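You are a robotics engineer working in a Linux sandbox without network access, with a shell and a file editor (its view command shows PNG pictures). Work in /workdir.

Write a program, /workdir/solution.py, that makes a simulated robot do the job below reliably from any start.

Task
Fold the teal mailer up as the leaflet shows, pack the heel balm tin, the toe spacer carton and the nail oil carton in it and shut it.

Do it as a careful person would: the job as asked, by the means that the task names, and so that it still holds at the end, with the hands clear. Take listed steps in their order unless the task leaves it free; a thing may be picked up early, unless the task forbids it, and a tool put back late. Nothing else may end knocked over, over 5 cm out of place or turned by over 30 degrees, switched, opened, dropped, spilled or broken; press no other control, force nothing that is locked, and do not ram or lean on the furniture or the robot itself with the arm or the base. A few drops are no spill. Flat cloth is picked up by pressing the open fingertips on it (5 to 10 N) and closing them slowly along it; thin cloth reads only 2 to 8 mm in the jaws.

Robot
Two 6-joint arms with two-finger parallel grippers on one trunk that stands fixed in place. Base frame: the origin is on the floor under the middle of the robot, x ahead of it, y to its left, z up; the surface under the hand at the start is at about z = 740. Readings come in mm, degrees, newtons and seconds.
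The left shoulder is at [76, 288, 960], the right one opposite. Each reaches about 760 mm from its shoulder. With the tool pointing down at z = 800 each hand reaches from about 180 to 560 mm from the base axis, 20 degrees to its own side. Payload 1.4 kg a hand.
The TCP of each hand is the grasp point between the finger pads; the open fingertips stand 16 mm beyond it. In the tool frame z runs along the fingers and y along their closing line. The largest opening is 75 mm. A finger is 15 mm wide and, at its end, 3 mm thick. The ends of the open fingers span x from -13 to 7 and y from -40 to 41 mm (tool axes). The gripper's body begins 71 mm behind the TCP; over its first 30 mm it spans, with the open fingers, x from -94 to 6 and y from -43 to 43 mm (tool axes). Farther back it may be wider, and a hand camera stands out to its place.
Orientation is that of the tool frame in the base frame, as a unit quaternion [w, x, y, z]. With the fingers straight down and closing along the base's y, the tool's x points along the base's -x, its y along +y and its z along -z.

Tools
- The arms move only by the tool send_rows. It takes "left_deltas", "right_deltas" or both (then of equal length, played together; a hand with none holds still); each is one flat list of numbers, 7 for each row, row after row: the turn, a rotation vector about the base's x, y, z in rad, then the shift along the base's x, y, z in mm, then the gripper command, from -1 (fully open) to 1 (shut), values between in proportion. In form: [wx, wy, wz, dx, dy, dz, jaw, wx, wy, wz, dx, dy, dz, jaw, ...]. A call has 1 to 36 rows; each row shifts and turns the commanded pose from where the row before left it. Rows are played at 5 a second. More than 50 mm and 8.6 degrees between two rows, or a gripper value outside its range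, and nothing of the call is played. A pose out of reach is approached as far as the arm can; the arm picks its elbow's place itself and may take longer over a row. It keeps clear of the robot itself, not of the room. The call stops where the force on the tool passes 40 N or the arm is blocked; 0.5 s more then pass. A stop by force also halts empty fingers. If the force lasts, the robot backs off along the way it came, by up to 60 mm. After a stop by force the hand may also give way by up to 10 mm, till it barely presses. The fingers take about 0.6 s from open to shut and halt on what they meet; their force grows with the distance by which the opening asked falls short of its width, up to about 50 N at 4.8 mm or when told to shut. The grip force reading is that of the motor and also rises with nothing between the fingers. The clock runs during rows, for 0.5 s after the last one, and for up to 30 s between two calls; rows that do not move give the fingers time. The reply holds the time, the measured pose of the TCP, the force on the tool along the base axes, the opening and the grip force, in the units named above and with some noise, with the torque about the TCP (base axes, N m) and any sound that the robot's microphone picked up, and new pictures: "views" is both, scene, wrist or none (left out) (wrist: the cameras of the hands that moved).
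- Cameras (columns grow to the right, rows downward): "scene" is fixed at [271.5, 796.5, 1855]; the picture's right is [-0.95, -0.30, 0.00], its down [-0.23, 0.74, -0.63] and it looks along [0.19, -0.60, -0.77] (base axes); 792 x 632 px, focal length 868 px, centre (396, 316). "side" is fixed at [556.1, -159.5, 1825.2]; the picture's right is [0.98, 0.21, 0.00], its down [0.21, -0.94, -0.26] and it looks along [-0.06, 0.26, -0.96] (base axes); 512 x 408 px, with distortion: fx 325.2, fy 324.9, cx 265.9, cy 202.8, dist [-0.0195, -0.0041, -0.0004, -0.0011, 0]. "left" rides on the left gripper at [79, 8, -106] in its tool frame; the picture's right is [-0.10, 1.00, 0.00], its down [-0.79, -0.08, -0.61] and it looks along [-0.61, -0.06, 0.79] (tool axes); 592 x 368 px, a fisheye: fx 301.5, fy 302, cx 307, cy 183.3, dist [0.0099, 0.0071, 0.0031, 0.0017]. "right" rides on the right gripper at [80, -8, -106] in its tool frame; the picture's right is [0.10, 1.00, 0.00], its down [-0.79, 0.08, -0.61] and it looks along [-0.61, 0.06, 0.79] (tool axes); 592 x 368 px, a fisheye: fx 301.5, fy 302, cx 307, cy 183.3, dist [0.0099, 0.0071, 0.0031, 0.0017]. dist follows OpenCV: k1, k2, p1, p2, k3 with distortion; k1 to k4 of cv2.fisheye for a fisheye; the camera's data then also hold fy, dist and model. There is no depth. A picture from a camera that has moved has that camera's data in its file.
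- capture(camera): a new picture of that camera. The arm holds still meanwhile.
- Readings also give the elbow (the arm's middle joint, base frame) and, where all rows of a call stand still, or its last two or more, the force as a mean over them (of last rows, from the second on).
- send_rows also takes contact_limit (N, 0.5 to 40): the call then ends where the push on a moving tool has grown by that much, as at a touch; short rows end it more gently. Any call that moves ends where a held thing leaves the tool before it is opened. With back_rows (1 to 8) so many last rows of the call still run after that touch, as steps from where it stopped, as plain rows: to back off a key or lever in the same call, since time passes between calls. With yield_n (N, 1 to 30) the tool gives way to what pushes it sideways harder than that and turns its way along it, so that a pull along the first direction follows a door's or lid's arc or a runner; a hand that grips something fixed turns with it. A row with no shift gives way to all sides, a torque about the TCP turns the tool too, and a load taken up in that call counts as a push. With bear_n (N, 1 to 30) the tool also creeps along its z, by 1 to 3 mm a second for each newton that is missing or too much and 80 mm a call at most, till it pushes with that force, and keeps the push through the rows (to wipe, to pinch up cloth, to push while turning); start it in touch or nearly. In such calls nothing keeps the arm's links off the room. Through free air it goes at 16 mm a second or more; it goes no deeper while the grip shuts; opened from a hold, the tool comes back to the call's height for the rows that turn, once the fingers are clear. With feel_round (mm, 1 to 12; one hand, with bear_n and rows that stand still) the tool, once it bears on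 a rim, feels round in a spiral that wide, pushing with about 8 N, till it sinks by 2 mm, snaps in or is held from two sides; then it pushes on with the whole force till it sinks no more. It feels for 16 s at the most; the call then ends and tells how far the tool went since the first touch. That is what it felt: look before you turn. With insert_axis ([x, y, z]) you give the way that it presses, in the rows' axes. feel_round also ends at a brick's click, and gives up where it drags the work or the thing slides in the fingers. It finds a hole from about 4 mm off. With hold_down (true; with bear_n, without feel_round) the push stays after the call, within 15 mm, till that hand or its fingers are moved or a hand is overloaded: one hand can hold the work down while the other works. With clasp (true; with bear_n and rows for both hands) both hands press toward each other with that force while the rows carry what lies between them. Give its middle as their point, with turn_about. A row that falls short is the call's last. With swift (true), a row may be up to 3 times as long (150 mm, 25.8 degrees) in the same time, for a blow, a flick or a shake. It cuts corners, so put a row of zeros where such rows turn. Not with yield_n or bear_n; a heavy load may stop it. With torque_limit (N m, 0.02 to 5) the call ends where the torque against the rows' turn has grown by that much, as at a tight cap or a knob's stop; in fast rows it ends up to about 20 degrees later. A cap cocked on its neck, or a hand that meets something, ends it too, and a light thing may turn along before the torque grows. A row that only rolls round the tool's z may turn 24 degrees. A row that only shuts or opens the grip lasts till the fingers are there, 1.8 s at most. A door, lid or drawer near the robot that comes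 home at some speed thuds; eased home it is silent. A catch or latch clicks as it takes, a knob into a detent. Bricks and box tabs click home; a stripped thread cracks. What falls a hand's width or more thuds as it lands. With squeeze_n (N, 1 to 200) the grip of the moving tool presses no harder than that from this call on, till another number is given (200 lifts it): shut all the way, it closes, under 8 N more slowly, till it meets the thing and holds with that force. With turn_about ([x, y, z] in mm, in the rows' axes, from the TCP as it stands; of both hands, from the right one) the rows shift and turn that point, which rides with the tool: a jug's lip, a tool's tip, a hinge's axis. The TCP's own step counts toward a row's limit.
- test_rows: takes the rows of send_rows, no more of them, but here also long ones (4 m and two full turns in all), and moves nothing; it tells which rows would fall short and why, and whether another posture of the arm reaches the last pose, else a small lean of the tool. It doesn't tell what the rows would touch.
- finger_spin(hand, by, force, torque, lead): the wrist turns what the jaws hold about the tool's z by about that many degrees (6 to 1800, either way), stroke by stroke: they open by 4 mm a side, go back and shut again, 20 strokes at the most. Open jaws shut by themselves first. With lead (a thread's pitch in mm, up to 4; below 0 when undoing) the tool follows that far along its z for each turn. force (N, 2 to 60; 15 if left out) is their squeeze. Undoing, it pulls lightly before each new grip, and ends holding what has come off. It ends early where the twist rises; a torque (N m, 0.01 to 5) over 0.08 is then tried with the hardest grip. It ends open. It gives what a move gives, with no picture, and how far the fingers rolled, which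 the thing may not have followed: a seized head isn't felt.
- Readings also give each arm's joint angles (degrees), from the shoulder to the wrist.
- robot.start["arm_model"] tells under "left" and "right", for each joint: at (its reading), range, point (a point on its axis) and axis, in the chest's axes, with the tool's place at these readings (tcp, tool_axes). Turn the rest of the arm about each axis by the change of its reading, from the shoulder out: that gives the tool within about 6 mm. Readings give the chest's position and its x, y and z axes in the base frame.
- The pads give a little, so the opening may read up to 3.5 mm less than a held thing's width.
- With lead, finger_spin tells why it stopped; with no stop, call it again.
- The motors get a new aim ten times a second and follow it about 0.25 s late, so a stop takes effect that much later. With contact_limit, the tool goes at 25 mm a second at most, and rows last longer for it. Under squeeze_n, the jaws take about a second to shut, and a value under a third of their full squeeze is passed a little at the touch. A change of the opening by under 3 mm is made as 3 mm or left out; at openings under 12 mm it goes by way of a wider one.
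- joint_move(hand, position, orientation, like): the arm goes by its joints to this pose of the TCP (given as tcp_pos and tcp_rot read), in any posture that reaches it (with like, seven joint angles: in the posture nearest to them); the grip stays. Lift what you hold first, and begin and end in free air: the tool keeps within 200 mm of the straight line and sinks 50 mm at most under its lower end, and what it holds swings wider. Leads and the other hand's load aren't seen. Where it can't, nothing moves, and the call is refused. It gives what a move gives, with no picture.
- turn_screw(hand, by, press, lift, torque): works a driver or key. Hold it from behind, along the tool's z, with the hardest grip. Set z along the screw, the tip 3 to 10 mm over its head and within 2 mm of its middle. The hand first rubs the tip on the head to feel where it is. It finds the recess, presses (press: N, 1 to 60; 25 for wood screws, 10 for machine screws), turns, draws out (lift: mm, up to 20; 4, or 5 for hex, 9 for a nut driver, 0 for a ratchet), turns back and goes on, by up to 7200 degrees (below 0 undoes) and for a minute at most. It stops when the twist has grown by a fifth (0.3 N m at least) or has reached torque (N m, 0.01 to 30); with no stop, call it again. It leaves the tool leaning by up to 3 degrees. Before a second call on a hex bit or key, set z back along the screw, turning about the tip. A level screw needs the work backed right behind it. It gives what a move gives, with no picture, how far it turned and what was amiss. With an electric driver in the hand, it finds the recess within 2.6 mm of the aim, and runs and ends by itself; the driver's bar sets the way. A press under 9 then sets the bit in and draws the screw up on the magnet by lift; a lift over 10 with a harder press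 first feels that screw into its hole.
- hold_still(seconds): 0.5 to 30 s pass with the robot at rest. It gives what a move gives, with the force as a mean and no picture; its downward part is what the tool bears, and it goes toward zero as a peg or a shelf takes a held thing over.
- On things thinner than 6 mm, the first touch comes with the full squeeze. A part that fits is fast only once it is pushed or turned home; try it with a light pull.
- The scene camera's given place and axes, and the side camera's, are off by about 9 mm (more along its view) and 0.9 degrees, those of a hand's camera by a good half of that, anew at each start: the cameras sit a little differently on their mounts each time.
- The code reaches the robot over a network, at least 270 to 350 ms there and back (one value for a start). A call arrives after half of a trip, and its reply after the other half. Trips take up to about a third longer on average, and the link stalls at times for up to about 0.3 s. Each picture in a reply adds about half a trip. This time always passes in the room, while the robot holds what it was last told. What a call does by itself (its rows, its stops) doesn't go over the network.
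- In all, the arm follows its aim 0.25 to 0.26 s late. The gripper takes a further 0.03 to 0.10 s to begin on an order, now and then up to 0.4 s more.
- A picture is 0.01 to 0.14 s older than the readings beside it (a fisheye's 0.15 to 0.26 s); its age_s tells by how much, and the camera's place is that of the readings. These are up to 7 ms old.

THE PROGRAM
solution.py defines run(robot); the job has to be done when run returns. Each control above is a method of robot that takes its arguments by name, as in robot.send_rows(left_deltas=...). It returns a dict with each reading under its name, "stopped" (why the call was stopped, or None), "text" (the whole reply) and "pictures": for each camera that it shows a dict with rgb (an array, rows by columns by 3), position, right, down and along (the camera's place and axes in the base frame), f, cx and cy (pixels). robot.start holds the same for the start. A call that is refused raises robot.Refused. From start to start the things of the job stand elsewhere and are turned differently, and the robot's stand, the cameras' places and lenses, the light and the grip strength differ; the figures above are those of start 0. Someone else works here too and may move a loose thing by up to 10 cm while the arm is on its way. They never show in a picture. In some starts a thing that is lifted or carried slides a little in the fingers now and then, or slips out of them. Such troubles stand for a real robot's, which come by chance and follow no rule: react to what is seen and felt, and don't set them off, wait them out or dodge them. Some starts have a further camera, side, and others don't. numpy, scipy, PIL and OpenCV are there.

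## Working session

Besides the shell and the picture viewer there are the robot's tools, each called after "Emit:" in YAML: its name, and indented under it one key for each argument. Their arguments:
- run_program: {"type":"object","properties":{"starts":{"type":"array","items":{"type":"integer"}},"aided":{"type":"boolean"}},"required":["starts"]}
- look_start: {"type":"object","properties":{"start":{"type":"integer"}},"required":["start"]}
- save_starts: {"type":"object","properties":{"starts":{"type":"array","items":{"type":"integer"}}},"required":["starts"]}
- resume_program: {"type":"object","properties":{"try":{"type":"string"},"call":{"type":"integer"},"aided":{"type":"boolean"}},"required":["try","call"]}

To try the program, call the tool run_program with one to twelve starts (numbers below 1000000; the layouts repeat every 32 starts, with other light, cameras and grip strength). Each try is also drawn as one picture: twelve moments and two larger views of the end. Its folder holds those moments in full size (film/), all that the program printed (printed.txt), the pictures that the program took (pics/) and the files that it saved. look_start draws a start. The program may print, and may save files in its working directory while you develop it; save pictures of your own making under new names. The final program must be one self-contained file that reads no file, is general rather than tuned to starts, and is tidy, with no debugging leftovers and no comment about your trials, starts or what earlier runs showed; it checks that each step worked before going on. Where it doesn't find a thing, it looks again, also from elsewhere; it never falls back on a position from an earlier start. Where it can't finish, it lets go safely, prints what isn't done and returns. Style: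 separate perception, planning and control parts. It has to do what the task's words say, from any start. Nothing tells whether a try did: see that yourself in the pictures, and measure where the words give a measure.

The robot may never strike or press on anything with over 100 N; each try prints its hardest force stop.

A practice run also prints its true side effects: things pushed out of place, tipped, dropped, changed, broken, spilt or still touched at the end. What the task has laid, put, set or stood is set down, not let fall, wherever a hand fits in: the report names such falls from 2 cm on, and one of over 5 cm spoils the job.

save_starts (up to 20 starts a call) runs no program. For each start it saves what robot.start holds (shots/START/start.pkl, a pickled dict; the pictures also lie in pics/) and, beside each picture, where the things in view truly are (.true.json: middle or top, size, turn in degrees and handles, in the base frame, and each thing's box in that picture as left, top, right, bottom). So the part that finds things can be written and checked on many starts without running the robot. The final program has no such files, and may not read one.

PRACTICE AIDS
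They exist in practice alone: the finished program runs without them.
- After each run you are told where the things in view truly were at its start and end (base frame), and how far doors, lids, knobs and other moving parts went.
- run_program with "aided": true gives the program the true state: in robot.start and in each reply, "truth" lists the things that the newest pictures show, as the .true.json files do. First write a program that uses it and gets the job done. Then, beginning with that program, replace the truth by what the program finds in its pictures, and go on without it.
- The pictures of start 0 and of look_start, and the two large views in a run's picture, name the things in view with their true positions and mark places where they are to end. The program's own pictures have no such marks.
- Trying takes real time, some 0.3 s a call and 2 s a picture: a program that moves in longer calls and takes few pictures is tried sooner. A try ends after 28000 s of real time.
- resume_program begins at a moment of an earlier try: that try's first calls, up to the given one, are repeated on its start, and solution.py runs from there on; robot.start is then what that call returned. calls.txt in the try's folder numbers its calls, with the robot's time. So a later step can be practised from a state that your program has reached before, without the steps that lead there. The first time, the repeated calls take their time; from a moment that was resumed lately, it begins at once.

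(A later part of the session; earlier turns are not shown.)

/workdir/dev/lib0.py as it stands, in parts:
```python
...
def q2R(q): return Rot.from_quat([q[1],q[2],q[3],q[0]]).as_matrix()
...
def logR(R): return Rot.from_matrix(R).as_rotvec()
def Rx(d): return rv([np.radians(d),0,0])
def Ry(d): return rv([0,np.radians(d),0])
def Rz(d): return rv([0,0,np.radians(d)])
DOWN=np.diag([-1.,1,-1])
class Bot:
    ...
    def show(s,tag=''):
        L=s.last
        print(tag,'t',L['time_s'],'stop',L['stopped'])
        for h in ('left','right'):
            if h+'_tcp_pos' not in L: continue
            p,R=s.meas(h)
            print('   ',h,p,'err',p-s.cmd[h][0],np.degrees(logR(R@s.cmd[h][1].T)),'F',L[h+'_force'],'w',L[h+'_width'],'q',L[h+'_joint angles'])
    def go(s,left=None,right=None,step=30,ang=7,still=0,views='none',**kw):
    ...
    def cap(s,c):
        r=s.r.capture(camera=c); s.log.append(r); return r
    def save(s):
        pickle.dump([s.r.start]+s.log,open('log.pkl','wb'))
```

View /workdir/runs/003_start0/film.png

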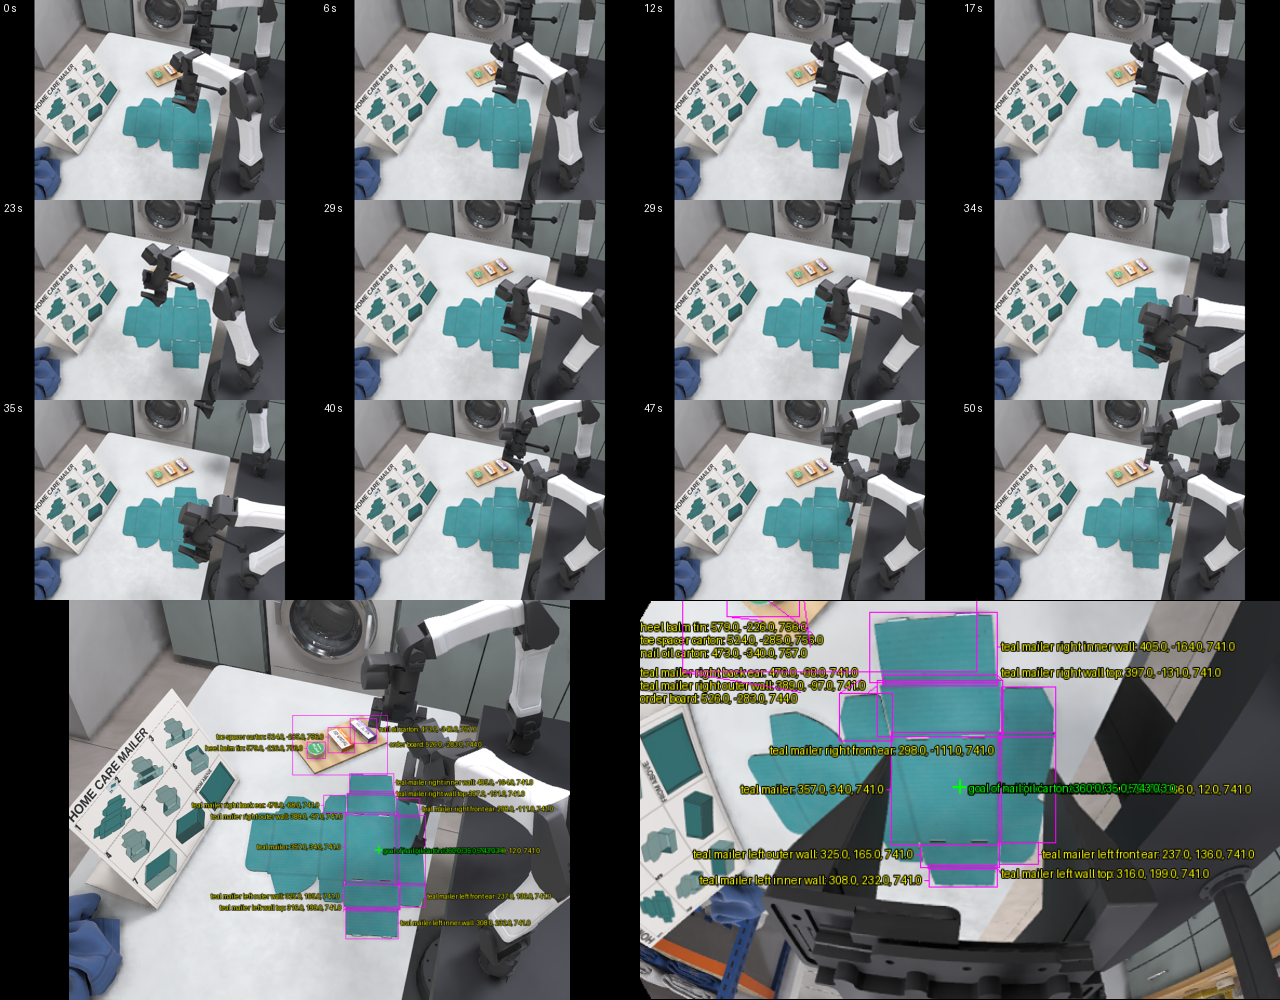

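```bash
cd /workdir; python3 -c "
import pickle
L=pickle.load(open('runs/003_start0/log.pkl','rb'))
for i in (8,17,18,20,22): print(i,[l for l in L[i]['text'].split('\n') if not l.startswith(('left_','right_','chest'))])
print(L[22].keys())
print([t['name'] for t in L[19]['truth']]); print(L[19]['truth'][0])
"
python3 -c "
import cv2,numpy as np
P='runs/003_start0/pics/'
ims=[cv2.imread(P+n+'.png') for n in ['020_left','022_left','024_left','025_left','032_left','033_left','034_left','035_left','032_right','033_right','034_right','035_right']]
cv2.imwrite('v/a.png',np.vstack([np.hstack(ims[i:i+3]) for i in range(0,12,3)]))
"
```

```text
8 ['time_s: 10.5', 'left hand out of reach, approached as far as the arm can: row 1 (row 1: joint 4 at its end (1 is at the shoulder); short by 4.0 mm and 0.0 degrees)', "left joints allow a turn about the tool's z of: [10.0, -80.0]"]
17 ['time_s: 19.7', 'left hand out of reach, approached as far as the arm can: row 1 (row 1: joint 4 at its end (1 is at the shoulder); short by 12.0 mm and 5.0 degrees)', "left joints allow a turn about the tool's z of: [10.0, -80.0]"]
18 ['time_s: 20.9', 'left hand out of reach, approached as far as the arm can: row 1 (row 1: joint 4 at its end (1 is at the shoulder); short by 18.0 mm and 0.0 degrees)', "left joints allow a turn about the tool's z of: [10.0, -80.0]"]
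20 ['time_s: 25.4', "left joints allow a turn about the tool's z of: [0.0, 0.0]"]
22 ['time_s: 30.9', 'right hand out of reach, approached as far as the arm can: row 5 (row 5: joint 4 at its end (1 is at the shoulder); short by 17.0 mm and 2.0 degrees)', "left joints allow a turn about the tool's z of: [120.0, -130.0]", "right joints allow a turn about the tool's z of: [110.0, -130.0]"]
dict_keys(['stopped', 'text', 'time_s', 'left_tcp_pos', 'left_tcp_rot', 'left_force', 'left_moment', 'left_width', 'left_grasp_force', 'left_joint angles', 'left_elbow', 'right_tcp_pos', 'right_tcp_rot', 'right_force', 'right_moment', 'right_width', 'right_grasp_force', 'right_joint angles', 'right_elbow', 'right hand out of reach, approached as far as the arm can', "left joints allow a turn about the tool's z of", "right joints allow a turn about the tool's z of", 'chest position', 'chest axes', 'truth', 'pictures'])
['teal mailer', 'heel balm tin', 'teal mailer inside', 'toe spacer carton', 'nail oil carton', 'teal mailer back wall', 'teal mailer lid', 'teal mailer left lid wing', 'teal mailer left back ear', 'teal mailer tuck flap', 'teal mailer left outer wall', 'teal mailer right lid wing', 'teal mailer right inner wall', 'teal mailer right back ear', 'teal mailer left wall top', 'teal mailer right wall top']
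{'name': 'teal mailer', 'centre': [357.0, 34.0, 741.0], 'size': [206.0, 123.0, 3.0], 'yaw': -76.0, 'tilt': 0, 'foot_top_z': [740.0, 743.0]}
```

View /workdir/v/a.png

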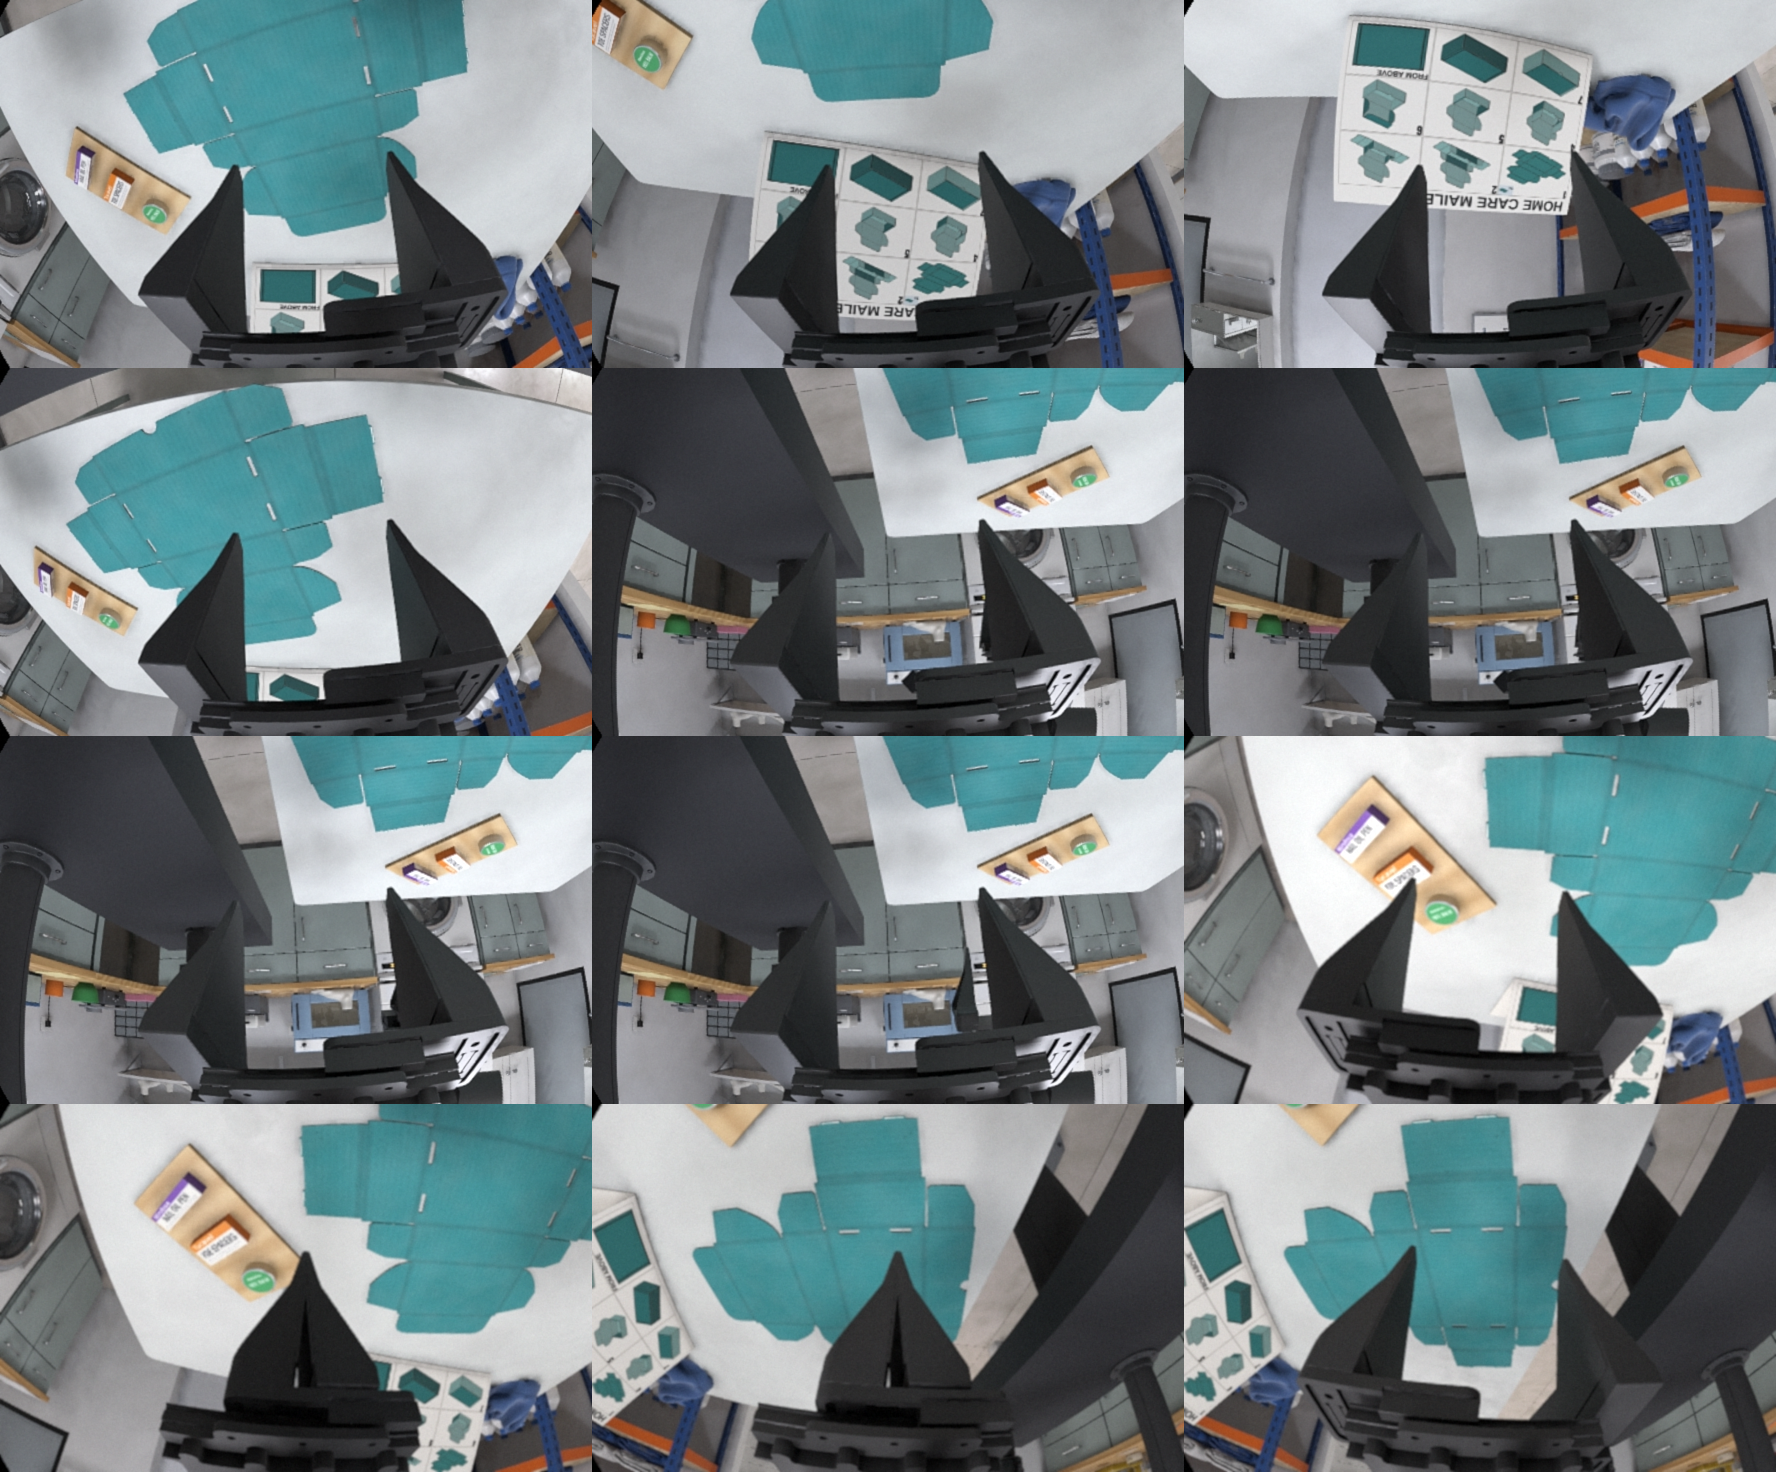

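```bash
cd /workdir; cat > dev/geo.py <<'E'
import json,pickle,glob,numpy as np
np.set_printoptions(precision=2, suppress=True, linewidth=200)
acc={}
def add(s,things):
    T={t['name']:t for t in things}
    if 'teal mailer' not in T: return
    m=T['teal mailer']; c=np.array(m['centre'])
    # refine yaw from symmetric pivots
    a=np.radians(m['yaw']+90)
    if 'teal mailer left inner wall' in T and 'teal mailer right inner wall' in T:
        d=np.array(T['teal mailer left inner wall']['centre'])-T['teal mailer right inner wall']['centre']; a=np.arctan2(d[1],d[0])-np.pi/2
    R=np.array([[np.cos(a),-np.sin(a),0],[np.sin(a),np.cos(a),0],[0,0,1]])
    for n,t in T.items():
        if not n.startswith('teal'): continue
        for k in ('centre','pivot','handles','top'):
            if k in t: acc.setdefault((n,k),[]).append((np.array(t[k]).reshape(-1)[:3]-c)@R)
        if 'axis' in t: acc.setdefault((n,'axis'),[]).append(np.array(t['axis'])@R)
        if 'shut_open' in t: acc.setdefault((n,'so'),[]).append(np.array(t['shut_open']))
for s in range(32):
    th=[]
    for f in glob.glob(f'shots/{s}/pics/*.true.json'): th+=json.load(open(f))['things']
    add(s,th)
for r in pickle.load(open('runs/003_start0/log.pkl','rb')):
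    if r.get('truth'): add(0,r['truth'])
for k in sorted(acc): print(k,len(acc[k]),np.mean(acc[k],0),np.std(acc[k],0))
for s in (0,1,5,9):
    d=pickle.load(open(f'shots/{s}/start.pkl','rb'))
    print(d['chest position'],d['chest axes'],d['arm_model']['left']['point'][0], d['pictures']['left']['f'],d['pictures']['left']['cx'],d['pictures']['left']['cy'],d['pictures']['right']['f'],d['pictures']['left']['dist'])
    from scipy.spatial.transform import Rotation as Rot
    for h in ('left','right'):
        q=d[h+'_tcp_rot'];R=Rot.from_quat(q[1:]+q[:1]).as_matrix();P=d['pictures'][h]
        print(h,(P['position']-d[h+'_tcp_pos'])@R,P['right']@R,P['along']@R)
E
python3 dev/geo.py; pip list 2>/dev/null | head -40; which gcc g++ cc
```

```text
('teal mailer', 'centre') 62 [0. 0. 0.] [0. 0. 0.]
('teal mailer back wall', 'axis') 57 [ 0. -1.  0.] [0. 0. 0.]
('teal mailer back wall', 'centre') 57 [92.94  0.05  0.  ] [0.4  0.43 0.  ]
('teal mailer back wall', 'pivot') 57 [61.25  0.26  0.  ] [0.47 0.44 0.  ]
('teal mailer back wall', 'so') 57 [90.  0.] [0. 0.]
('teal mailer front wall', 'axis') 60 [-0.  1.  0.] [0. 0. 0.]
('teal mailer front wall', 'centre') 60 [-93.16   0.06   0.  ] [0.51 0.54 0.  ]
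('teal mailer front wall', 'pivot') 60 [-61.7   -0.18   0.  ] [0.29 0.42 0.  ]
('teal mailer front wall', 'so') 60 [90.  0.] [0. 0.]
('teal mailer inside', 'top') 62 [3.59 0.13 2.  ] [0.49 0.29 0.  ]
('teal mailer left back ear', 'axis') 34 [1. 0. 0.] [0. 0. 0.]
('teal mailer left back ear', 'centre') 34 [ 91.29 127.74   0.  ] [0.45 0.49 0.  ]
('teal mailer left back ear', 'handles') 34 [ 87.3  149.49   0.  ] [0.46 0.32 0.  ]
('teal mailer left back ear', 'pivot') 34 [93.5  99.63  0.  ] [0.27 0.38 0.  ]
('teal mailer left back ear', 'so') 34 [90.  0.] [0. 0.]
('teal mailer left front ear', 'axis') 59 [1. 0. 0.] [0. 0. 0.]
('teal mailer left front ear', 'centre') 59 [-92.08 127.45   0.  ] [0.54 0.53 0.  ]
('teal mailer left front ear', 'handles') 59 [-88.02 149.22   0.  ] [0.53 0.46 0.  ]
('teal mailer left front ear', 'pivot') 59 [-93.91  99.98   0.  ] [0.4  0.52 0.  ]
('teal mailer left front ear', 'so') 59 [90.  0.] [0. 0.]
('teal mailer left inner wall', 'axis') 39 [1. 0. 0.] [0. 0. 0.]
('teal mailer left inner wall', 'centre') 39 [ -0.29 204.03   0.  ] [0.39 0.31 0.  ]
('teal mailer left inner wall', 'handles') 39 [  0.14 227.53   0.  ] [0.31 0.24 0.  ]
('teal mailer left inner wall', 'pivot') 39 [ -0.54 173.17   0.  ] [0.56 0.27 0.  ]
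('teal mailer left inner wall', 'so') 39 [90.  0.] [0. 0.]
('teal mailer left lid wing', 'axis') 6 [ 1. -0.  0.] [0. 0. 0.]
('teal mailer left lid wing', 'centre') 6 [185.07 115.1    0.  ] [0.36 0.36 0.  ]
('teal mailer left lid wing', 'handles') 6 [197.94 137.67   0.  ] [0.54 0.37 0.  ]
('teal mailer left lid wing', 'pivot') 6 [182.54  91.88   0.  ] [0.47 0.44 0.  ]
('teal mailer left lid wing', 'so') 6 [90.  0.] [0. 0.]
('teal mailer left outer wall', 'axis') 61 [1. 0. 0.] [0. 0. 0.]
('teal mailer left outer wall', 'centre') 61 [ -0.06 134.83   0.  ] [0.58 0.26 0.  ]
('teal mailer left outer wall', 'pivot') 61 [ -0.27 103.24   0.  ] [0.51 0.35 0.  ]
('teal mailer left outer wall', 'so') 61 [90.  0.] [0. 0.]
('teal mailer left wall top', 'axis') 53 [1. 0. 0.] [0. 0. 0.]
('teal mailer left wall top', 'centre') 53 [ -0.41 169.96   0.  ] [0.63 0.24 0.  ]
('teal mailer left wall top', 'pivot') 53 [ -0.24 166.68   0.  ] [0.55 0.34 0.  ]
('teal mailer left wall top', 'so') 53 [90.  0.] [0. 0.]
('teal mailer lid', 'axis') 2 [-0. -1.  0.] [0. 0. 0.]
('teal mailer lid', 'centre') 2 [184.33  -0.61   0.  ] [0. 0. 0.]
('teal mailer lid', 'pivot') 2 [124.66  -0.16   0.  ] [0. 0. 0.]
('teal mailer lid', 'so') 2 [90.  0.] [0. 0.]
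('teal mailer right back ear', 'axis') 34 [-1. -0.  0.] [0.   0.01 0.  ]
('teal mailer right back ear', 'centre') 34 [  91.81 -127.3     0.  ] [0.73 0.62 0.  ]
('teal mailer right back ear', 'handles') 34 [  87.78 -149.22    0.  ] [0.97 0.49 0.  ]
('teal mailer right back ear', 'pivot') 34 [ 93.63 -99.76   0.  ] [0.79 0.54 0.  ]
('teal mailer right back ear', 'so') 34 [90.  0.] [0. 0.]
('teal mailer right front ear', 'axis') 58 [-1. -0.  0.] [0. 0. 0.]
('teal mailer right front ear', 'centre') 58 [ -91.66 -127.22    0.  ] [0.63 0.56 0.  ]
('teal mailer right front ear', 'handles') 58 [ -87.79 -149.45    0.  ] [0.75 0.5  0.  ]
('teal mailer right front ear', 'pivot') 58 [-93.93 -99.76   0.  ] [0.65 0.63 0.  ]
('teal mailer right front ear', 'so') 58 [90.  0.] [0. 0.]
('teal mailer right inner wall', 'axis') 60 [-1. -0.  0.] [0. 0. 0.]
('teal mailer right inner wall', 'centre') 60 [  -0.05 -203.91    0.  ] [0.95 0.29 0.  ]
('teal mailer right inner wall', 'handles') 60 [   0.08 -227.46    0.  ] [0.96 0.32 0.  ]
('teal mailer right inner wall', 'pivot') 60 [   0.04 -173.      0.  ] [0.75 0.22 0.  ]
('teal mailer right inner wall', 'so') 60 [90.  0.] [0. 0.]
('teal mailer right lid wing', 'axis') 14 [-1. -0.  0.] [0. 0. 0.]
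('teal mailer right lid wing', 'centre') 14 [ 185.49 -115.15    0.  ] [0.74 0.78 0.  ]
('teal mailer right lid wing', 'handles') 14 [ 198.29 -137.85    0.  ] [0.76 1.   0.  ]
('teal mailer right lid wing', 'pivot') 14 [182.86 -91.8    0.  ] [0.64 0.96 0.  ]
('teal mailer right lid wing', 'so') 14 [90.  0.] [0. 0.]
('teal mailer right outer wall', 'axis') 57 [-1. -0.  0.] [0. 0. 0.]
('teal mailer right outer wall', 'centre') 57 [   0.02 -134.88    0.  ] [0.59 0.32 0.  ]
('teal mailer right outer wall', 'pivot') 57 [  -0.11 -103.11    0.  ] [0.61 0.42 0.  ]
('teal mailer right outer wall', 'so') 57 [90.  0.] [0. 0.]
('teal mailer right wall top', 'axis') 56 [-1. -0.  0.] [0. 0. 0.]
('teal mailer right wall top', 'centre') 56 [  -0.07 -169.85    0.  ] [0.83 0.32 0.  ]
('teal mailer right wall top', 'pivot') 56 [  -0.1  -166.01    0.  ] [0.85 0.5  0.  ]
('teal mailer right wall top', 'so') 56 [90.  0.] [0. 0.]
('teal mailer tuck flap', 'axis') 2 [-0. -1.  0.] [0. 0. 0.]
('teal mailer tuck flap', 'centre') 2 [271.88  -0.8    0.  ] [0. 0. 0.]
('teal mailer tuck flap', 'handles') 2 [291.53  -0.54   0.  ] [0. 0. 0.]
('teal mailer tuck flap', 'pivot') 2 [243.99  -1.06   0.  ] [0. 0. 0.]
('teal mailer tuck flap', 'so') 2 [90.  0.] [0. 0.]
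[-0.0, 0.1, 960.0] [[1.0, -0.0004, 0.0], [0.0004, 1.0, 0.0], [0.0, 0.0, 1.0]] [60.0, 300.0, -40.9] 301.5 307.0 183.3 301.5 [0.01 0.01 0.   0.  ]
left [  80.35    7.16 -107.26] [-0.1  1.   0. ] [-0.61 -0.06  0.79]
right [  80.36   -7.18 -105.82] [0.1 1.  0. ] [-0.61  0.06  0.79]
[-0.1, -0.0, 960.0] [[1.0, -0.0004, 0.0], [0.0004, 1.0, 0.0], [0.0, 0.0, 1.0]] [60.0, 300.0, -40.9] 301.5 307.0 183.3 301.5 [0.01 0.01 0.   0.  ]
left [  79.96    7.43 -107.45] [-0.1  1.  -0. ] [-0.61 -0.06  0.79]
right [  80.4    -7.47 -105.96] [ 0.1  1.  -0. ] [-0.61  0.06  0.79]
[0.1, -0.0, 959.8] [[1.0, -0.0004, 0.0], [0.0004, 1.0, 0.0], [0.0, 0.0, 1.0]] [60.0, 300.0, -40.9] 301.5 307.0 183.3 301.5 [0.01 0.01 0.   0.  ]
left [  80.05    7.35 -107.47] [-0.1  1.   0. ] [-0.61 -0.06  0.79]
right [  80.24   -7.4  -105.83] [0.1 1.  0. ] [-0.61  0.06  0.79]
[0.0, 0.0, 959.9] [[1.0, -0.0004, 0.0], [0.0004, 1.0, 0.0], [0.0, 0.0, 1.0]] [60.0, 300.0, -40.9] 301.5 307.0 183.3 301.5 [0.01 0.01 0.   0.  ]
left [  80.39    7.42 -107.15] [-0.09  1.   -0.  ] [-0.61 -0.06  0.79]
right [  80.36   -7.44 -106.24] [0.1 1.  0. ] [-0.61  0.06  0.79]which: no gcc in (/usr/local/sbin:/usr/local/bin:/usr/sbin:/usr/bin:/sbin:/bin)
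which: no g++ in (/usr/local/sbin:/usr/local/bin:/usr/sbin:/usr/bin:/sbin:/bin)
which: no cc in (/usr/local/sbin:/usr/local/bin:/usr/sbin:/usr/bin:/sbin:/bin)
```

```bash
cd /workdir; cat > dev/kin.py <<'E'
SIDE={'left':1.,'right':-1.}
QLO=np.array([-148,-88,2,-88,2,-118.]); QHI=np.array([173,118,175,88,178,118.])
L1,L2,L3,BEND,TOOL=264.0,252.3,73.9,13.76,np.array([44.,0,166.3])
def fk_all(h,q):
    """q: six joint angles (deg). Returns shoulder, elbow, wrist, wrist centre, tcp, R."""
    s=SIDE[h]; A=Rz(-s*q[0]); sh=np.array([60,300*s,960.])+A@[20,0,0]
    el=sh+A@Ry(q[1])@[0,0,L1]; wr=el+A@Ry(q[1]+q[2]-BEND)@[0,0,L2]
    P=A@Ry(q[1]+q[2]+q[3]); W=wr+P@[0,0,L3]
    R=P@Rx(s*(90-q[4]))@Rz(-s*q[5])
    return sh,el,wr,W,W+R@TOOL,R
def ik(h,p,R):
    s=SIDE[h]; W=np.asarray(p,float)-R@TOOL; d=W-[60,300*s,960.]
    a=np.degrees(np.arctan2(d[1],d[0])); M=Rz(-a)@R
    pit=np.degrees(np.arctan2(M[0,2],M[2,2]))
    if pit<-30: pit+=360
    yaw=np.degrees(np.arcsin(np.clip(-M[1,2],-1,1)))
    N=Rx(-yaw)@Ry(-pit)@M; roll=np.degrees(np.arctan2(N[1,0],N[0,0]))
    r=np.hypot(d[0],d[1])-20-L3*np.sin(np.radians(pit)); z=d[2]-L3*np.cos(np.radians(pit))
    D=np.hypot(r,z); c=(D*D-L1*L1-L2*L2)/(2*L1*L2)
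    e=np.degrees(np.arccos(np.clip(c,-1,1)))
    q2=np.degrees(np.arctan2(r,z)-np.arctan2(L2*np.sin(np.radians(e)),L1+L2*np.cos(np.radians(e))))
    q=np.array([-s*a,q2,e+BEND,pit-q2-e-BEND,90-s*yaw,-s*roll])
    m=min((q-QLO).min(),(QHI-q).min(),(L1+L2-D)*0.5)
    return q,m
def q6(r,h):
    q=r[h+'_joint angles']; return np.array(q[:2]+q[3:])
E
cat dev/lib0.py dev/kin.py > /tmp/t.py; cat >> /tmp/t.py <<'E'
L=pickle.load(open('runs/003_start0/log.pkl','rb'))
for r in L[:1]+L[17:]:
    if 'time_s' not in r: continue
    for h in ('left','right'):
        o=fk_all(h,q6(r,h)); R=q2R(r[h+'_tcp_rot'])
        print(h,o[4]-r[h+'_tcp_pos'],np.degrees(logR(o[5]@R.T)),o[1]-r[h+'_elbow'],ik(h,r[h+'_tcp_pos'],R)[0]-q6(r,h))
E
python3 /tmp/t.py
```

```text
left [-0.1  0.2 -0.2] [0.  0.1 0. ] [ 0.1 -0.   0.6] [ 0. -0. -0. -0.  0. -0.]
right [0.6 0.  0.1] [-0.1 -0.1  0. ] [ 0.3 -0.1 -0.2] [-0.  -0.1  0.1  0.  -0.1 -0. ]
left [ 0.2 -0.1  0.3] [ 0.  -0.   0.1] [-0.5  0.2  0.4] [-0.  -0.1  0.2 -0.1 -0.  -0.1]
right [-0.2 -0.2 -0.3] [ 0. -0. -0.] [0.7 0.2 0.1] [ 0.   0.1 -0.2  0.1  0.   0. ]
left [0. 0. 0.] [ 0.   0.1 -0. ] [ 0.2 -0.2 -0.5] [ 0.  -0.1  0.1 -0.1  0.   0.1]
right [-0.2 -0.2 -0.3] [ 0. -0. -0.] [0.7 0.2 0.1] [ 0.   0.1 -0.2  0.1  0.   0. ]
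left [ 0.5  0.4 -0.4] [0. 0. 0.] [-0.3 -0.  -0.4] [ 0.1 -0.1  0.1 -0.  -0.   0. ]
right [-0.2 -0.2 -0.3] [ 0. -0. -0.] [0.7 0.2 0.1] [ 0.   0.1 -0.2  0.1  0.   0. ]
left [ 0.  -0.1  0.2] [-0.1  0.1 -0.1] [0.1 0.3 0.2] [ 0.  -0.8  1.7 -0.9  0.2  0.1]
right [-0.2 -0.1 -0.3] [ 0. -0. -0.] [0.7 0.2 0.1] [ 0.   0.1 -0.2  0.1  0.   0. ]
left [ 0.   0.1 -0.2] [ 0.  0. -0.] [-0.1 -0.4 -0.2] [-0. -0. -0.  0. -0.  0.]
right [-0.2 -0.2 -0.3] [ 0. -0. -0.] [0.7 0.2 0.1] [ 0.   0.1 -0.2  0.1  0.   0. ]
left [0.1 0.1 0.4] [-0.  -0.1  0. ] [-0.2  0.1  0. ] [0.1 0.1 0.  0.  0.1 0. ]
right [ 0.2  0.1 -0.1] [-0.1  0.  -0. ] [-0.5  0.3 -0. ] [-0.  -0.1  0.1 -0.1 -0.1 -0.1]
left [-0.2 -0.   0. ] [-0. -0.  0.] [-0.2  0.1  0. ] [ 0.   0.1 -0.  -0.   0.1 -0. ]
right [ 0.2 -0.2 -0.2] [-0.  0. -0.] [-0.3 -0.2 -0.1] [-0.  -0.1  0.1  0.  -0.  -0. ]
left [ 0.1 -0.1  0.3] [ 0.  -0.1 -0.1] [ 0.2 -0.3 -0.4] [-0.   0.   0.1 -0.  -0.   0.1]
right [0.2 0.1 0.3] [-0.  -0.1  0. ] [ 0.1 -0.5 -0.1] [-0.   0.   0.1 -0.  -0.  -0. ]
left [ 0.1 -0.1  0.3] [ 0.  -0.1 -0.1] [ 0.2 -0.3 -0.4] [-0.   0.   0.1 -0.  -0.   0.1]
right [ 0.2 -0.   0.3] [-0.  -0.1  0. ] [-0.  -0.2 -0.1] [ 0.  0.  0. -0. -0.  0.]
left [ 0.1 -0.1  0.3] [-0.1  0.  -0.1] [ 0.2 -0.3 -0.4] [ 0.  -0.   0.  -0.   0.1  0.1]
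right [0.1 0.3 0. ] [-0.  -0.1  0.1] [-0.1 -0.2  0.4] [-0.1  0.  -0.   0.1 -0.   0.1]
left [ 0.1 -0.1  0.2] [-0.1  0.  -0.1] [ 0.2 -0.3 -0.4] [ 0.  -0.   0.  -0.   0.1  0.1]
right [0.2 0.2 0. ] [ 0.1 -0.  -0. ] [-0.1 -0.2  0.4] [ 0.   0.  -0.   0.1  0.1 -0. ]
```

```bash
cd /workdir; cat > dev/e2.py <<'E'
def frame(z,x):
    z=np.array(z,float);z/=np.linalg.norm(z);x=np.array(x,float);x-=z*(x@z);x/=np.linalg.norm(x);return np.c_[x,np.cross(z,x),z]
P=[]
P.append(dict(right=([330,-380,930],DOWN),left=([330,120,930],DOWN)))
for p,R in [([300,100,860],Rz(14)@DOWN),([330,170,810],Rz(14)@DOWN),([230,110,800],Rz(14)@DOWN),([380,20,880],Rz(14)@DOWN),([440,150,800],Rz(14)@DOWN),([500,90,850],Rz(14)@DOWN),([570,110,800],Rz(14)@Ry(-10)@DOWN),([640,110,900],Rz(14)@Ry(-25)@DOWN),([680,130,930],Rz(14)@Ry(-35)@DOWN),([690,130,870],Rz(14)@Ry(-30)@DOWN),([450,200,900],Rz(-60)@DOWN),([380,140,860],Rz(-76)@DOWN),([380,140,860],Rz(-76)@Ry(15)@DOWN)]:
    P.append(dict(left=(p,R)))
LP=([400,30,900],frame([0,-1,-0.15],[-1,0,0]))
P.append(dict(left=([400,100,900],frame([0,-1,-1],[-1,0,0]))))
P.append(dict(left=LP))
for R,j in [(DOWN,-1),(DOWN,1),(Rz(45)@DOWN,1),(Rz(90)@DOWN,1),(Rz(90)@DOWN,-1),(Rz(-90)@DOWN,-1),(Rz(-90)@DOWN,1)]:
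    P.append(dict(right=([410,-130,850],R,j),left=LP))
def run(robot):
    b=Bot(robot)
    for k,p in enumerate(P):
        b.go(**p,still=3,views='wrist'); b.show(k)
    b.cap('scene');b.cap('side')
    b.save()
if __name__=='__main__':
    for p in P:
        for h,t in p.items(): print(h,*ik(h,t[0],t[1]))
E
cat dev/lib0.py dev/kin.py dev/e2.py > solution.py; python3 solution.py
```

```text
right [-14.3  12.3 102.4  65.3  90.  -14.3] 22.66487087386487
left [29.8 20.5 91.7 67.8 90.  29.8] 20.218185413923052
left [ 33.8  20.4 108.6  51.1  90.   47.8] 36.92593673383151
left [ 20.9  24.9 115.1  40.   90.   34.9] 48.01751649133333
left [ 40.1  16.4 130.6  32.9  90.   54.1] 44.354195307878285
left [36.6 43.4 67.5 69.1 90.  50.6] 18.945056373539515
left [18.2 47.1 80.  53.  90.  32.2] 35.01952293024198
left [22.4 75.5 13.8 90.8 90.  36.4] -2.7733328314644723
left [19.6 80.9 13.8 77.  95.5 33.2] -7.969988024300392
left [ 19.7  71.7  13.8  73.4 103.6  31.2] -25.26434333502681
left [ 18.1  69.9  13.8  65.6 107.8  27.2] -26.18389501843967
left [ 17.1  75.8  13.8  64.2 105.   27.6] -31.14701434090898
left [ 18.5  38.3  71.6  70.1  90.  -41.5] 17.889642443320312
left [ 31.5  29.9  94.4  55.7  90.  -44.5] 32.3314978499398
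left [ 35.5  41.   80.7  69.8  99.7 -39.5] 18.160438356145107
left [12.1 28.7 98.9 40.6 46.3 16.9] 44.26170051025535
left [ 15.4  38.9 118.9 -38.3  17.5  61.6] 15.526851530891989
right [23.3 39.5 81.3 59.3 90.  23.3] 28.72534721613581
left [ 15.4  38.9 118.9 -38.3  17.5  61.6] 15.526851530891989
right [23.3 39.5 81.3 59.3 90.  23.3] 28.72534721613581
left [ 15.4  38.9 118.9 -38.3  17.5  61.6] 15.526851530891989
right [ 27.8  39.9  80.6  59.6  90.  -17.2] 28.44054401451607
left [ 15.4  38.9 118.9 -38.3  17.5  61.6] 15.526851530891989
right [ 31.4  35.3  88.1  56.5  90.  -58.6] 31.479971374339236
left [ 15.4  38.9 118.9 -38.3  17.5  61.6] 15.526851530891989
right [ 31.4  35.3  88.1  56.5  90.  -58.6] 31.479971374339236
left [ 15.4  38.9 118.9 -38.3  17.5  61.6] 15.526851530891989
right [ 19.8  27.5 100.5  51.9  90.  109.8] 8.201123645475079
left [ 15.4  38.9 118.9 -38.3  17.5  61.6] 15.526851530891989
right [ 19.8  27.5 100.5  51.9  90.  109.8] 8.201123645475079
left [ 15.4  38.9 118.9 -38.3  17.5  61.6] 15.526851530891989
```

```bash
cd /workdir; python3 - <<'E'
s=open('dev/e2.py').read()
s=s.replace("([500,90,850],Rz(14)@DOWN),([570,110,800],Rz(14)@Ry(-10)@DOWN),([640,110,900],Rz(14)@Ry(-25)@DOWN),([680,130,930],Rz(14)@Ry(-35)@DOWN),([690,130,870],Rz(14)@Ry(-30)@DOWN)","([470,110,830],Rz(14)@DOWN),([540,130,800],Rz(14)@Ry(-15)@DOWN),([620,130,900],Rz(14)@Ry(-40)@DOWN),([690,150,930],Rz(14)@Ry(-65)@DOWN),([690,170,860],Rz(14)@Ry(-60)@DOWN)")
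open('dev/e2.py','w').write(s)
E
cat dev/lib0.py dev/kin.py dev/e2.py > solution.py; python3 solution.py | sed -n 6,14p
```

```text
left [36.6 43.4 67.5 69.1 90.  50.6] 18.945056373539515
left [18.2 47.1 80.  53.  90.  32.2] 35.01952293024198
left [21.6 55.5 57.1 67.3 90.  35.6] 18.271782524852995
left [19.5 58.8 56.9 51.6 98.2 32.6] 18.106365672376654
left [ 21.   52.6  52.1  40.9 111.6  28.2] 14.284857460096248
left [ 19.9  50.1  65.7   3.5 120.4  15.9] 26.06289670579713
left [ 17.3  55.6  68.3   0.2 116.8  16.9] 28.668887983126808
left [ 18.5  38.3  71.6  70.1  90.  -41.5] 17.889642443320312
left [ 31.5  29.9  94.4  55.7  90.  -44.5] 32.3314978499398
```

Emit:
run_program:
  starts: [0]
  aided: true

```text
start 0: the program ran to its end; ended at 68 s after 25 calls; force stops 0; side effects: none; picture: runs/004_start0/film.png
truly, at the start (base frame, mm): teal mailer middle [357.0, 34.0, 741.0], turned -76.0 degrees; heel balm tin middle [579.0, -226.0, 756.0], turned 132.0 degrees; teal mailer inside top [360.0, 35.0, 743.0], turned -76.0 degrees; toe spacer carton middle [524.0, -285.0, 756.0], turned 137.0 degrees; nail oil carton middle [473.0, -340.0, 757.0], turned 142.0 degrees; teal mailer front wall middle [266.0, 12.0, 741.0], turned to 0.0 degrees (shut 90.0, open 0.0); teal mailer left outer wall middle [325.0, 165.0, 741.0], turned to 0.0 degrees (shut 90.0, open 0.0); teal mailer left front ear middle [237.0, 136.0, 741.0], turned to -0.0 degrees (shut 90.0, open 0.0); teal mailer back wall middle [447.0, 56.0, 741.0], turned to -0.0 degrees (shut 90.0, open 0.0); teal mailer left wall top middle [316.0, 199.0, 741.0], turned to 0.0 degrees (shut 90.0, open 0.0); teal mailer left back ear middle [415.0, 180.0, 741.0], turned to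 0.0 degrees (shut 90.0, open 0.0); teal mailer left inner wall middle [308.0, 232.0, 741.0], turned to 0.0 degrees (shut 90.0, open 0.0); teal mailer right outer wall middle [389.0, -97.0, 741.0], turned to 0.0 degrees (shut 90.0, open 0.0); teal mailer right front ear middle [298.0, -111.0, 741.0], turned to -0.0 degrees (shut 90.0, open 0.0); teal mailer right inner wall middle [405.0, -164.0, 741.0], turned to 0.0 degrees (shut 90.0, open 0.0); teal mailer right back ear middle [476.0, -68.0, 741.0], turned to 0.0 degrees (shut 90.0, open 0.0)
truly, at the end (base frame, mm): teal mailer middle [357.0, 34.0, 741.0], turned -76.0 degrees; heel balm tin middle [579.0, -226.0, 756.0], turned 132.0 degrees; teal mailer inside top [360.0, 35.0, 743.0], turned -76.0 degrees; toe spacer carton middle [524.0, -285.0, 756.0], turned 137.0 degrees; nail oil carton middle [473.0, -340.0, 757.0], turned 142.0 degrees; teal mailer right wall top middle [397.0, -131.0, 741.0], turned to 0.0 degrees (shut 90.0, open 0.0); teal mailer right inner wall middle [405.0, -164.0, 741.0], turned to 0.0 degrees (shut 90.0, open 0.0); teal mailer right outer wall middle [389.0, -97.0, 741.0], turned to 0.0 degrees (shut 90.0, open 0.0); teal mailer right back ear middle [476.0, -68.0, 741.0], turned to 0.0 degrees (shut 90.0, open 0.0); teal mailer right front ear middle [298.0, -111.0, 741.0], turned to -0.0 degrees (shut 90.0, open 0.0); teal mailer back wall middle [447.0, 56.0, 741.0], turned to -0.0 degrees (shut 90.0, open 0.0); teal mailer right lid wing middle [564.0, -34.0, 741.0], turned to 0.0 degrees (shut 90.0, open 0.0); teal mailer front wall middle [266.0, 12.0, 741.0], turned to 0.0 degrees (shut 90.0, open 0.0); order board middle [526.0, -283.0, 744.0], turned 137.0 degrees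; teal mailer lid middle [536.0, 78.0, 741.0], turned to 0.0 degrees (shut 90.0, open 0.0); teal mailer left back ear middle [415.0, 180.0, 741.0], turned to 0.0 degrees (shut 90.0, open 0.0)
truly, parts that move: teal mailer front wall turns from 90 (shut) to 0 (open) degrees: 0 at the start, 0 to 0 on the way, 0 at the end; teal mailer left outer wall turns from 90 (shut) to 0 (open) degrees: 0 at the start, 0 to 0 on the way, 0 at the end; teal mailer left front ear turns from 90 (shut) to 0 (open) degrees: -0 at the start, -0 to -0 on the way, -0 at the end; teal mailer back wall turns from 90 (shut) to 0 (open) degrees: -0 at the start, -0 to -0 on the way, -0 at the end; teal mailer left wall top turns from 90 (shut) to 0 (open) degrees: 0 at the start, 0 to 0 on the way, 0 at the end; teal mailer left back ear turns from 90 (shut) to 0 (open) degrees: 0 at the start, 0 to 0 on the way, 0 at the end; teal mailer left inner wall turns from 90 (shut) to 0 (open) degrees: 0 at the start, 0 to 0 on the way, 0 at the end; teal mailer right outer wall turns from 90 (shut) to 0 (open) degrees: 0 at the start, 0 to 0 on the way, 0 at the end
 4.3] [-0.5 -0.2  0.1] F [-0.3, 0.9, 0.5] w 75.0 q [-14.5, 12.2, 0.0, 101.4, 66.0, 90.4, -14.5]
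15 t 42.5 stop None
    left [403.   28.7 904.8] err [ 3.  -1.3  4.8] [ 0.2 -0.6  0.4] F [-0.6, 0.7, 1.1] w 75.0 q [15.5, 38.1, 0.0, 118.3, -37.0, 18.1, 61.2]
    right [ 331.7 -382.5  934.3] err [ 1.7 -2.5  4.3] [-0.5 -0.2  0.1] F [0.2, -0.3, 0.7] w 75.0 q [-14.5, 12.2, 0.0, 101.4, 66.0, 90.4, -14.5]
16 t 46.1 stop None
    left [403.   28.7 904.8] err [ 3.  -1.3  4.8] [ 0.2 -0.6  0.4] F [-0.9, 0.6, 1.4] w 75.0 q [15.5, 38.1, 0.0, 118.3, -37.0, 18.1, 61.2]
    right [ 408.6 -129.9  851.2] err [-1.4  0.1  1.2] [ 0.6 -0.2  0.3] F [-4.1, -1.1, -0.1] w 75.0 q [23.3, 38.7, 0.0, 82.2, 58.6, 89.5, 22.9]
17 t 48.4 stop None
    left [403.   28.7 904.7] err [ 3.  -1.3  4.7] [ 0.2 -0.6  0.4] F [-0.4, 0.1, 1.2] w 75.0 q [15.5, 38.1, 0.0, 118.3, -37.0, 18.1, 61.2]
    right [ 408.7 -129.8  851.7] err [-1.3  0.2  1.7] [ 0.6 -0.2  0. ] F [-3.7, -1.6, 0.2] w 0.0 q [23.2, 38.7, 0.0, 82.0, 58.8, 89.5, 23.3]
18 t 51.5 stop None
    left [403.   28.7 904.7] err [ 3.  -1.3  4.7] [ 0.2 -0.6  0.4] F [-0.3, 0.1, 0.9] w 75.0 q [15.5, 38.1, 0.0, 118.3, -37.0, 18.1, 61.2]
    right [ 411.  -129.9  850.3] err [1.  0.1 0.3] [ 0.5  0.1 -0.5] F [2.1, 1.0, -0.3] w 0.0 q [27.6, 39.9, 0.0, 80.4, 59.5, 89.6, -16.9]
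19 t 54.7 stop None
    left [403.   28.7 904.7] err [ 3.  -1.3  4.7] [ 0.2 -0.6  0.4] F [-0.6, 1.0, 0.9] w 75.0 q [15.5, 38.1, 0.0, 118.3, -37.0, 18.1, 61.2]
    right [ 410.2 -131.   845.5] err [ 0.2 -1.  -4.5] [ 0.   0.5 -0.3] F [3.1, 0.9, -0.3] w 0.0 q [31.2, 36.0, 0.0, 88.1, 56.3, 89.8, -58.5]
20 t 57.0 stop None
    left [403.   28.7 904.7] err [ 3.  -1.3  4.7] [ 0.2 -0.6  0.4] F [-0.2, -0.1, 0.1] w 75.0 q [15.5, 38.1, 0.0, 118.3, -37.0, 18.1, 61.2]
    right [ 410.4 -130.9  845.4] err [ 0.4 -0.9 -4.6] [ 0.   0.3 -0.2] F [4.1, 1.5, 0.0] w 75.0 q [31.2, 36.0, 0.0, 88.2, 56.2, 89.8, -58.6]
21 t 63.9 stop None
    left [403.   28.7 904.7] err [ 3.  -1.3  4.7] [ 0.2 -0.6  0.4] F [-0.3, 0.8, 1.6] w 75.0 q [15.5, 38.1, 0.0, 118.3, -37.0, 18.1, 61.2]
    right [ 410.4 -130.4  846.2] err [ 0.4 -0.4 -3.8] [-0.4  0.7  0.6] F [2.1, 0.8, 1.0] w 75.0 q [19.8, 28.8, 0.0, 99.5, 52.7, 90.1, 109.1]
22 t 66.2 stop None
    left [403.   28.7 904.7] err [ 3.  -1.3  4.7] [ 0.2 -0.6  0.4] F [-0.6, -0.1, 1.7] w 75.0 q [15.5, 38.1, 0.0, 118.3, -37.0, 18.1, 61.2]
    right [ 409.  -130.8  845.5] err [-1.  -0.8 -4.5] [-0.4  0.7  0.3] F [1.0, 1.2, 0.6] w 0.0 q [19.8, 28.3, 0.0, 100.3, 52.1, 90.2, 109.5]
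```

```bash
cd /workdir; cat > dev/mont.py <<'E'
import sys,cv2,numpy as np,glob,os
# mont.py out cols scale files...
out,cols,sc=sys.argv[1],int(sys.argv[2]),float(sys.argv[3])
ims=[]
for f in sys.argv[4:]:
    im=cv2.imread(f); im=cv2.resize(im,None,fx=sc,fy=sc,interpolation=cv2.INTER_AREA if sc<1 else cv2.INTER_CUBIC)
    cv2.putText(im,os.path.basename(f)[:-4],(3,14),0,0.5,(0,0,255),1); ims.append(im)
H=max(i.shape[0] for i in ims);W=max(i.shape[1] for i in ims)
ims=[cv2.copyMakeBorder(i,0,H-i.shape[0],0,W-i.shape[1],0) for i in ims]
while len(ims)%cols: ims.append(np.zeros_like(ims[0]))
cv2.imwrite(out,np.vstack([np.hstack(ims[i:i+cols]) for i in range(0,len(ims),cols)]))
E
ls runs/004_start0/pics/*.png | xargs -n1 basename | tr '\n' ' '; python3 dev/mont.py v/a.png 3 1 $(ls runs/004_start0/pics/*left.png | sed -n '2,16p');  python3 dev/mont.py v/b.png 3 1 $(ls runs/004_start0/pics/*left.png | sed -n '17,25p')
```

```text
000_left.png 000_right.png 000_scene.png 000_side.png 001_left.png 001_right.png 002_left.png 003_left.png 005_left.png 006_left.png 008_left.png 009_left.png 010_left.png 012_left.png 013_left.png 014_left.png 016_left.png 017_left.png 019_left.png 020_left.png 022_left.png 023_left.png 023_right.png 025_left.png 025_right.png 026_left.png 026_right.png 028_left.png 028_right.png 029_left.png 029_right.png 031_left.png 031_right.png 033_left.png 033_right.png 034_scene.png 035_side.png 
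```

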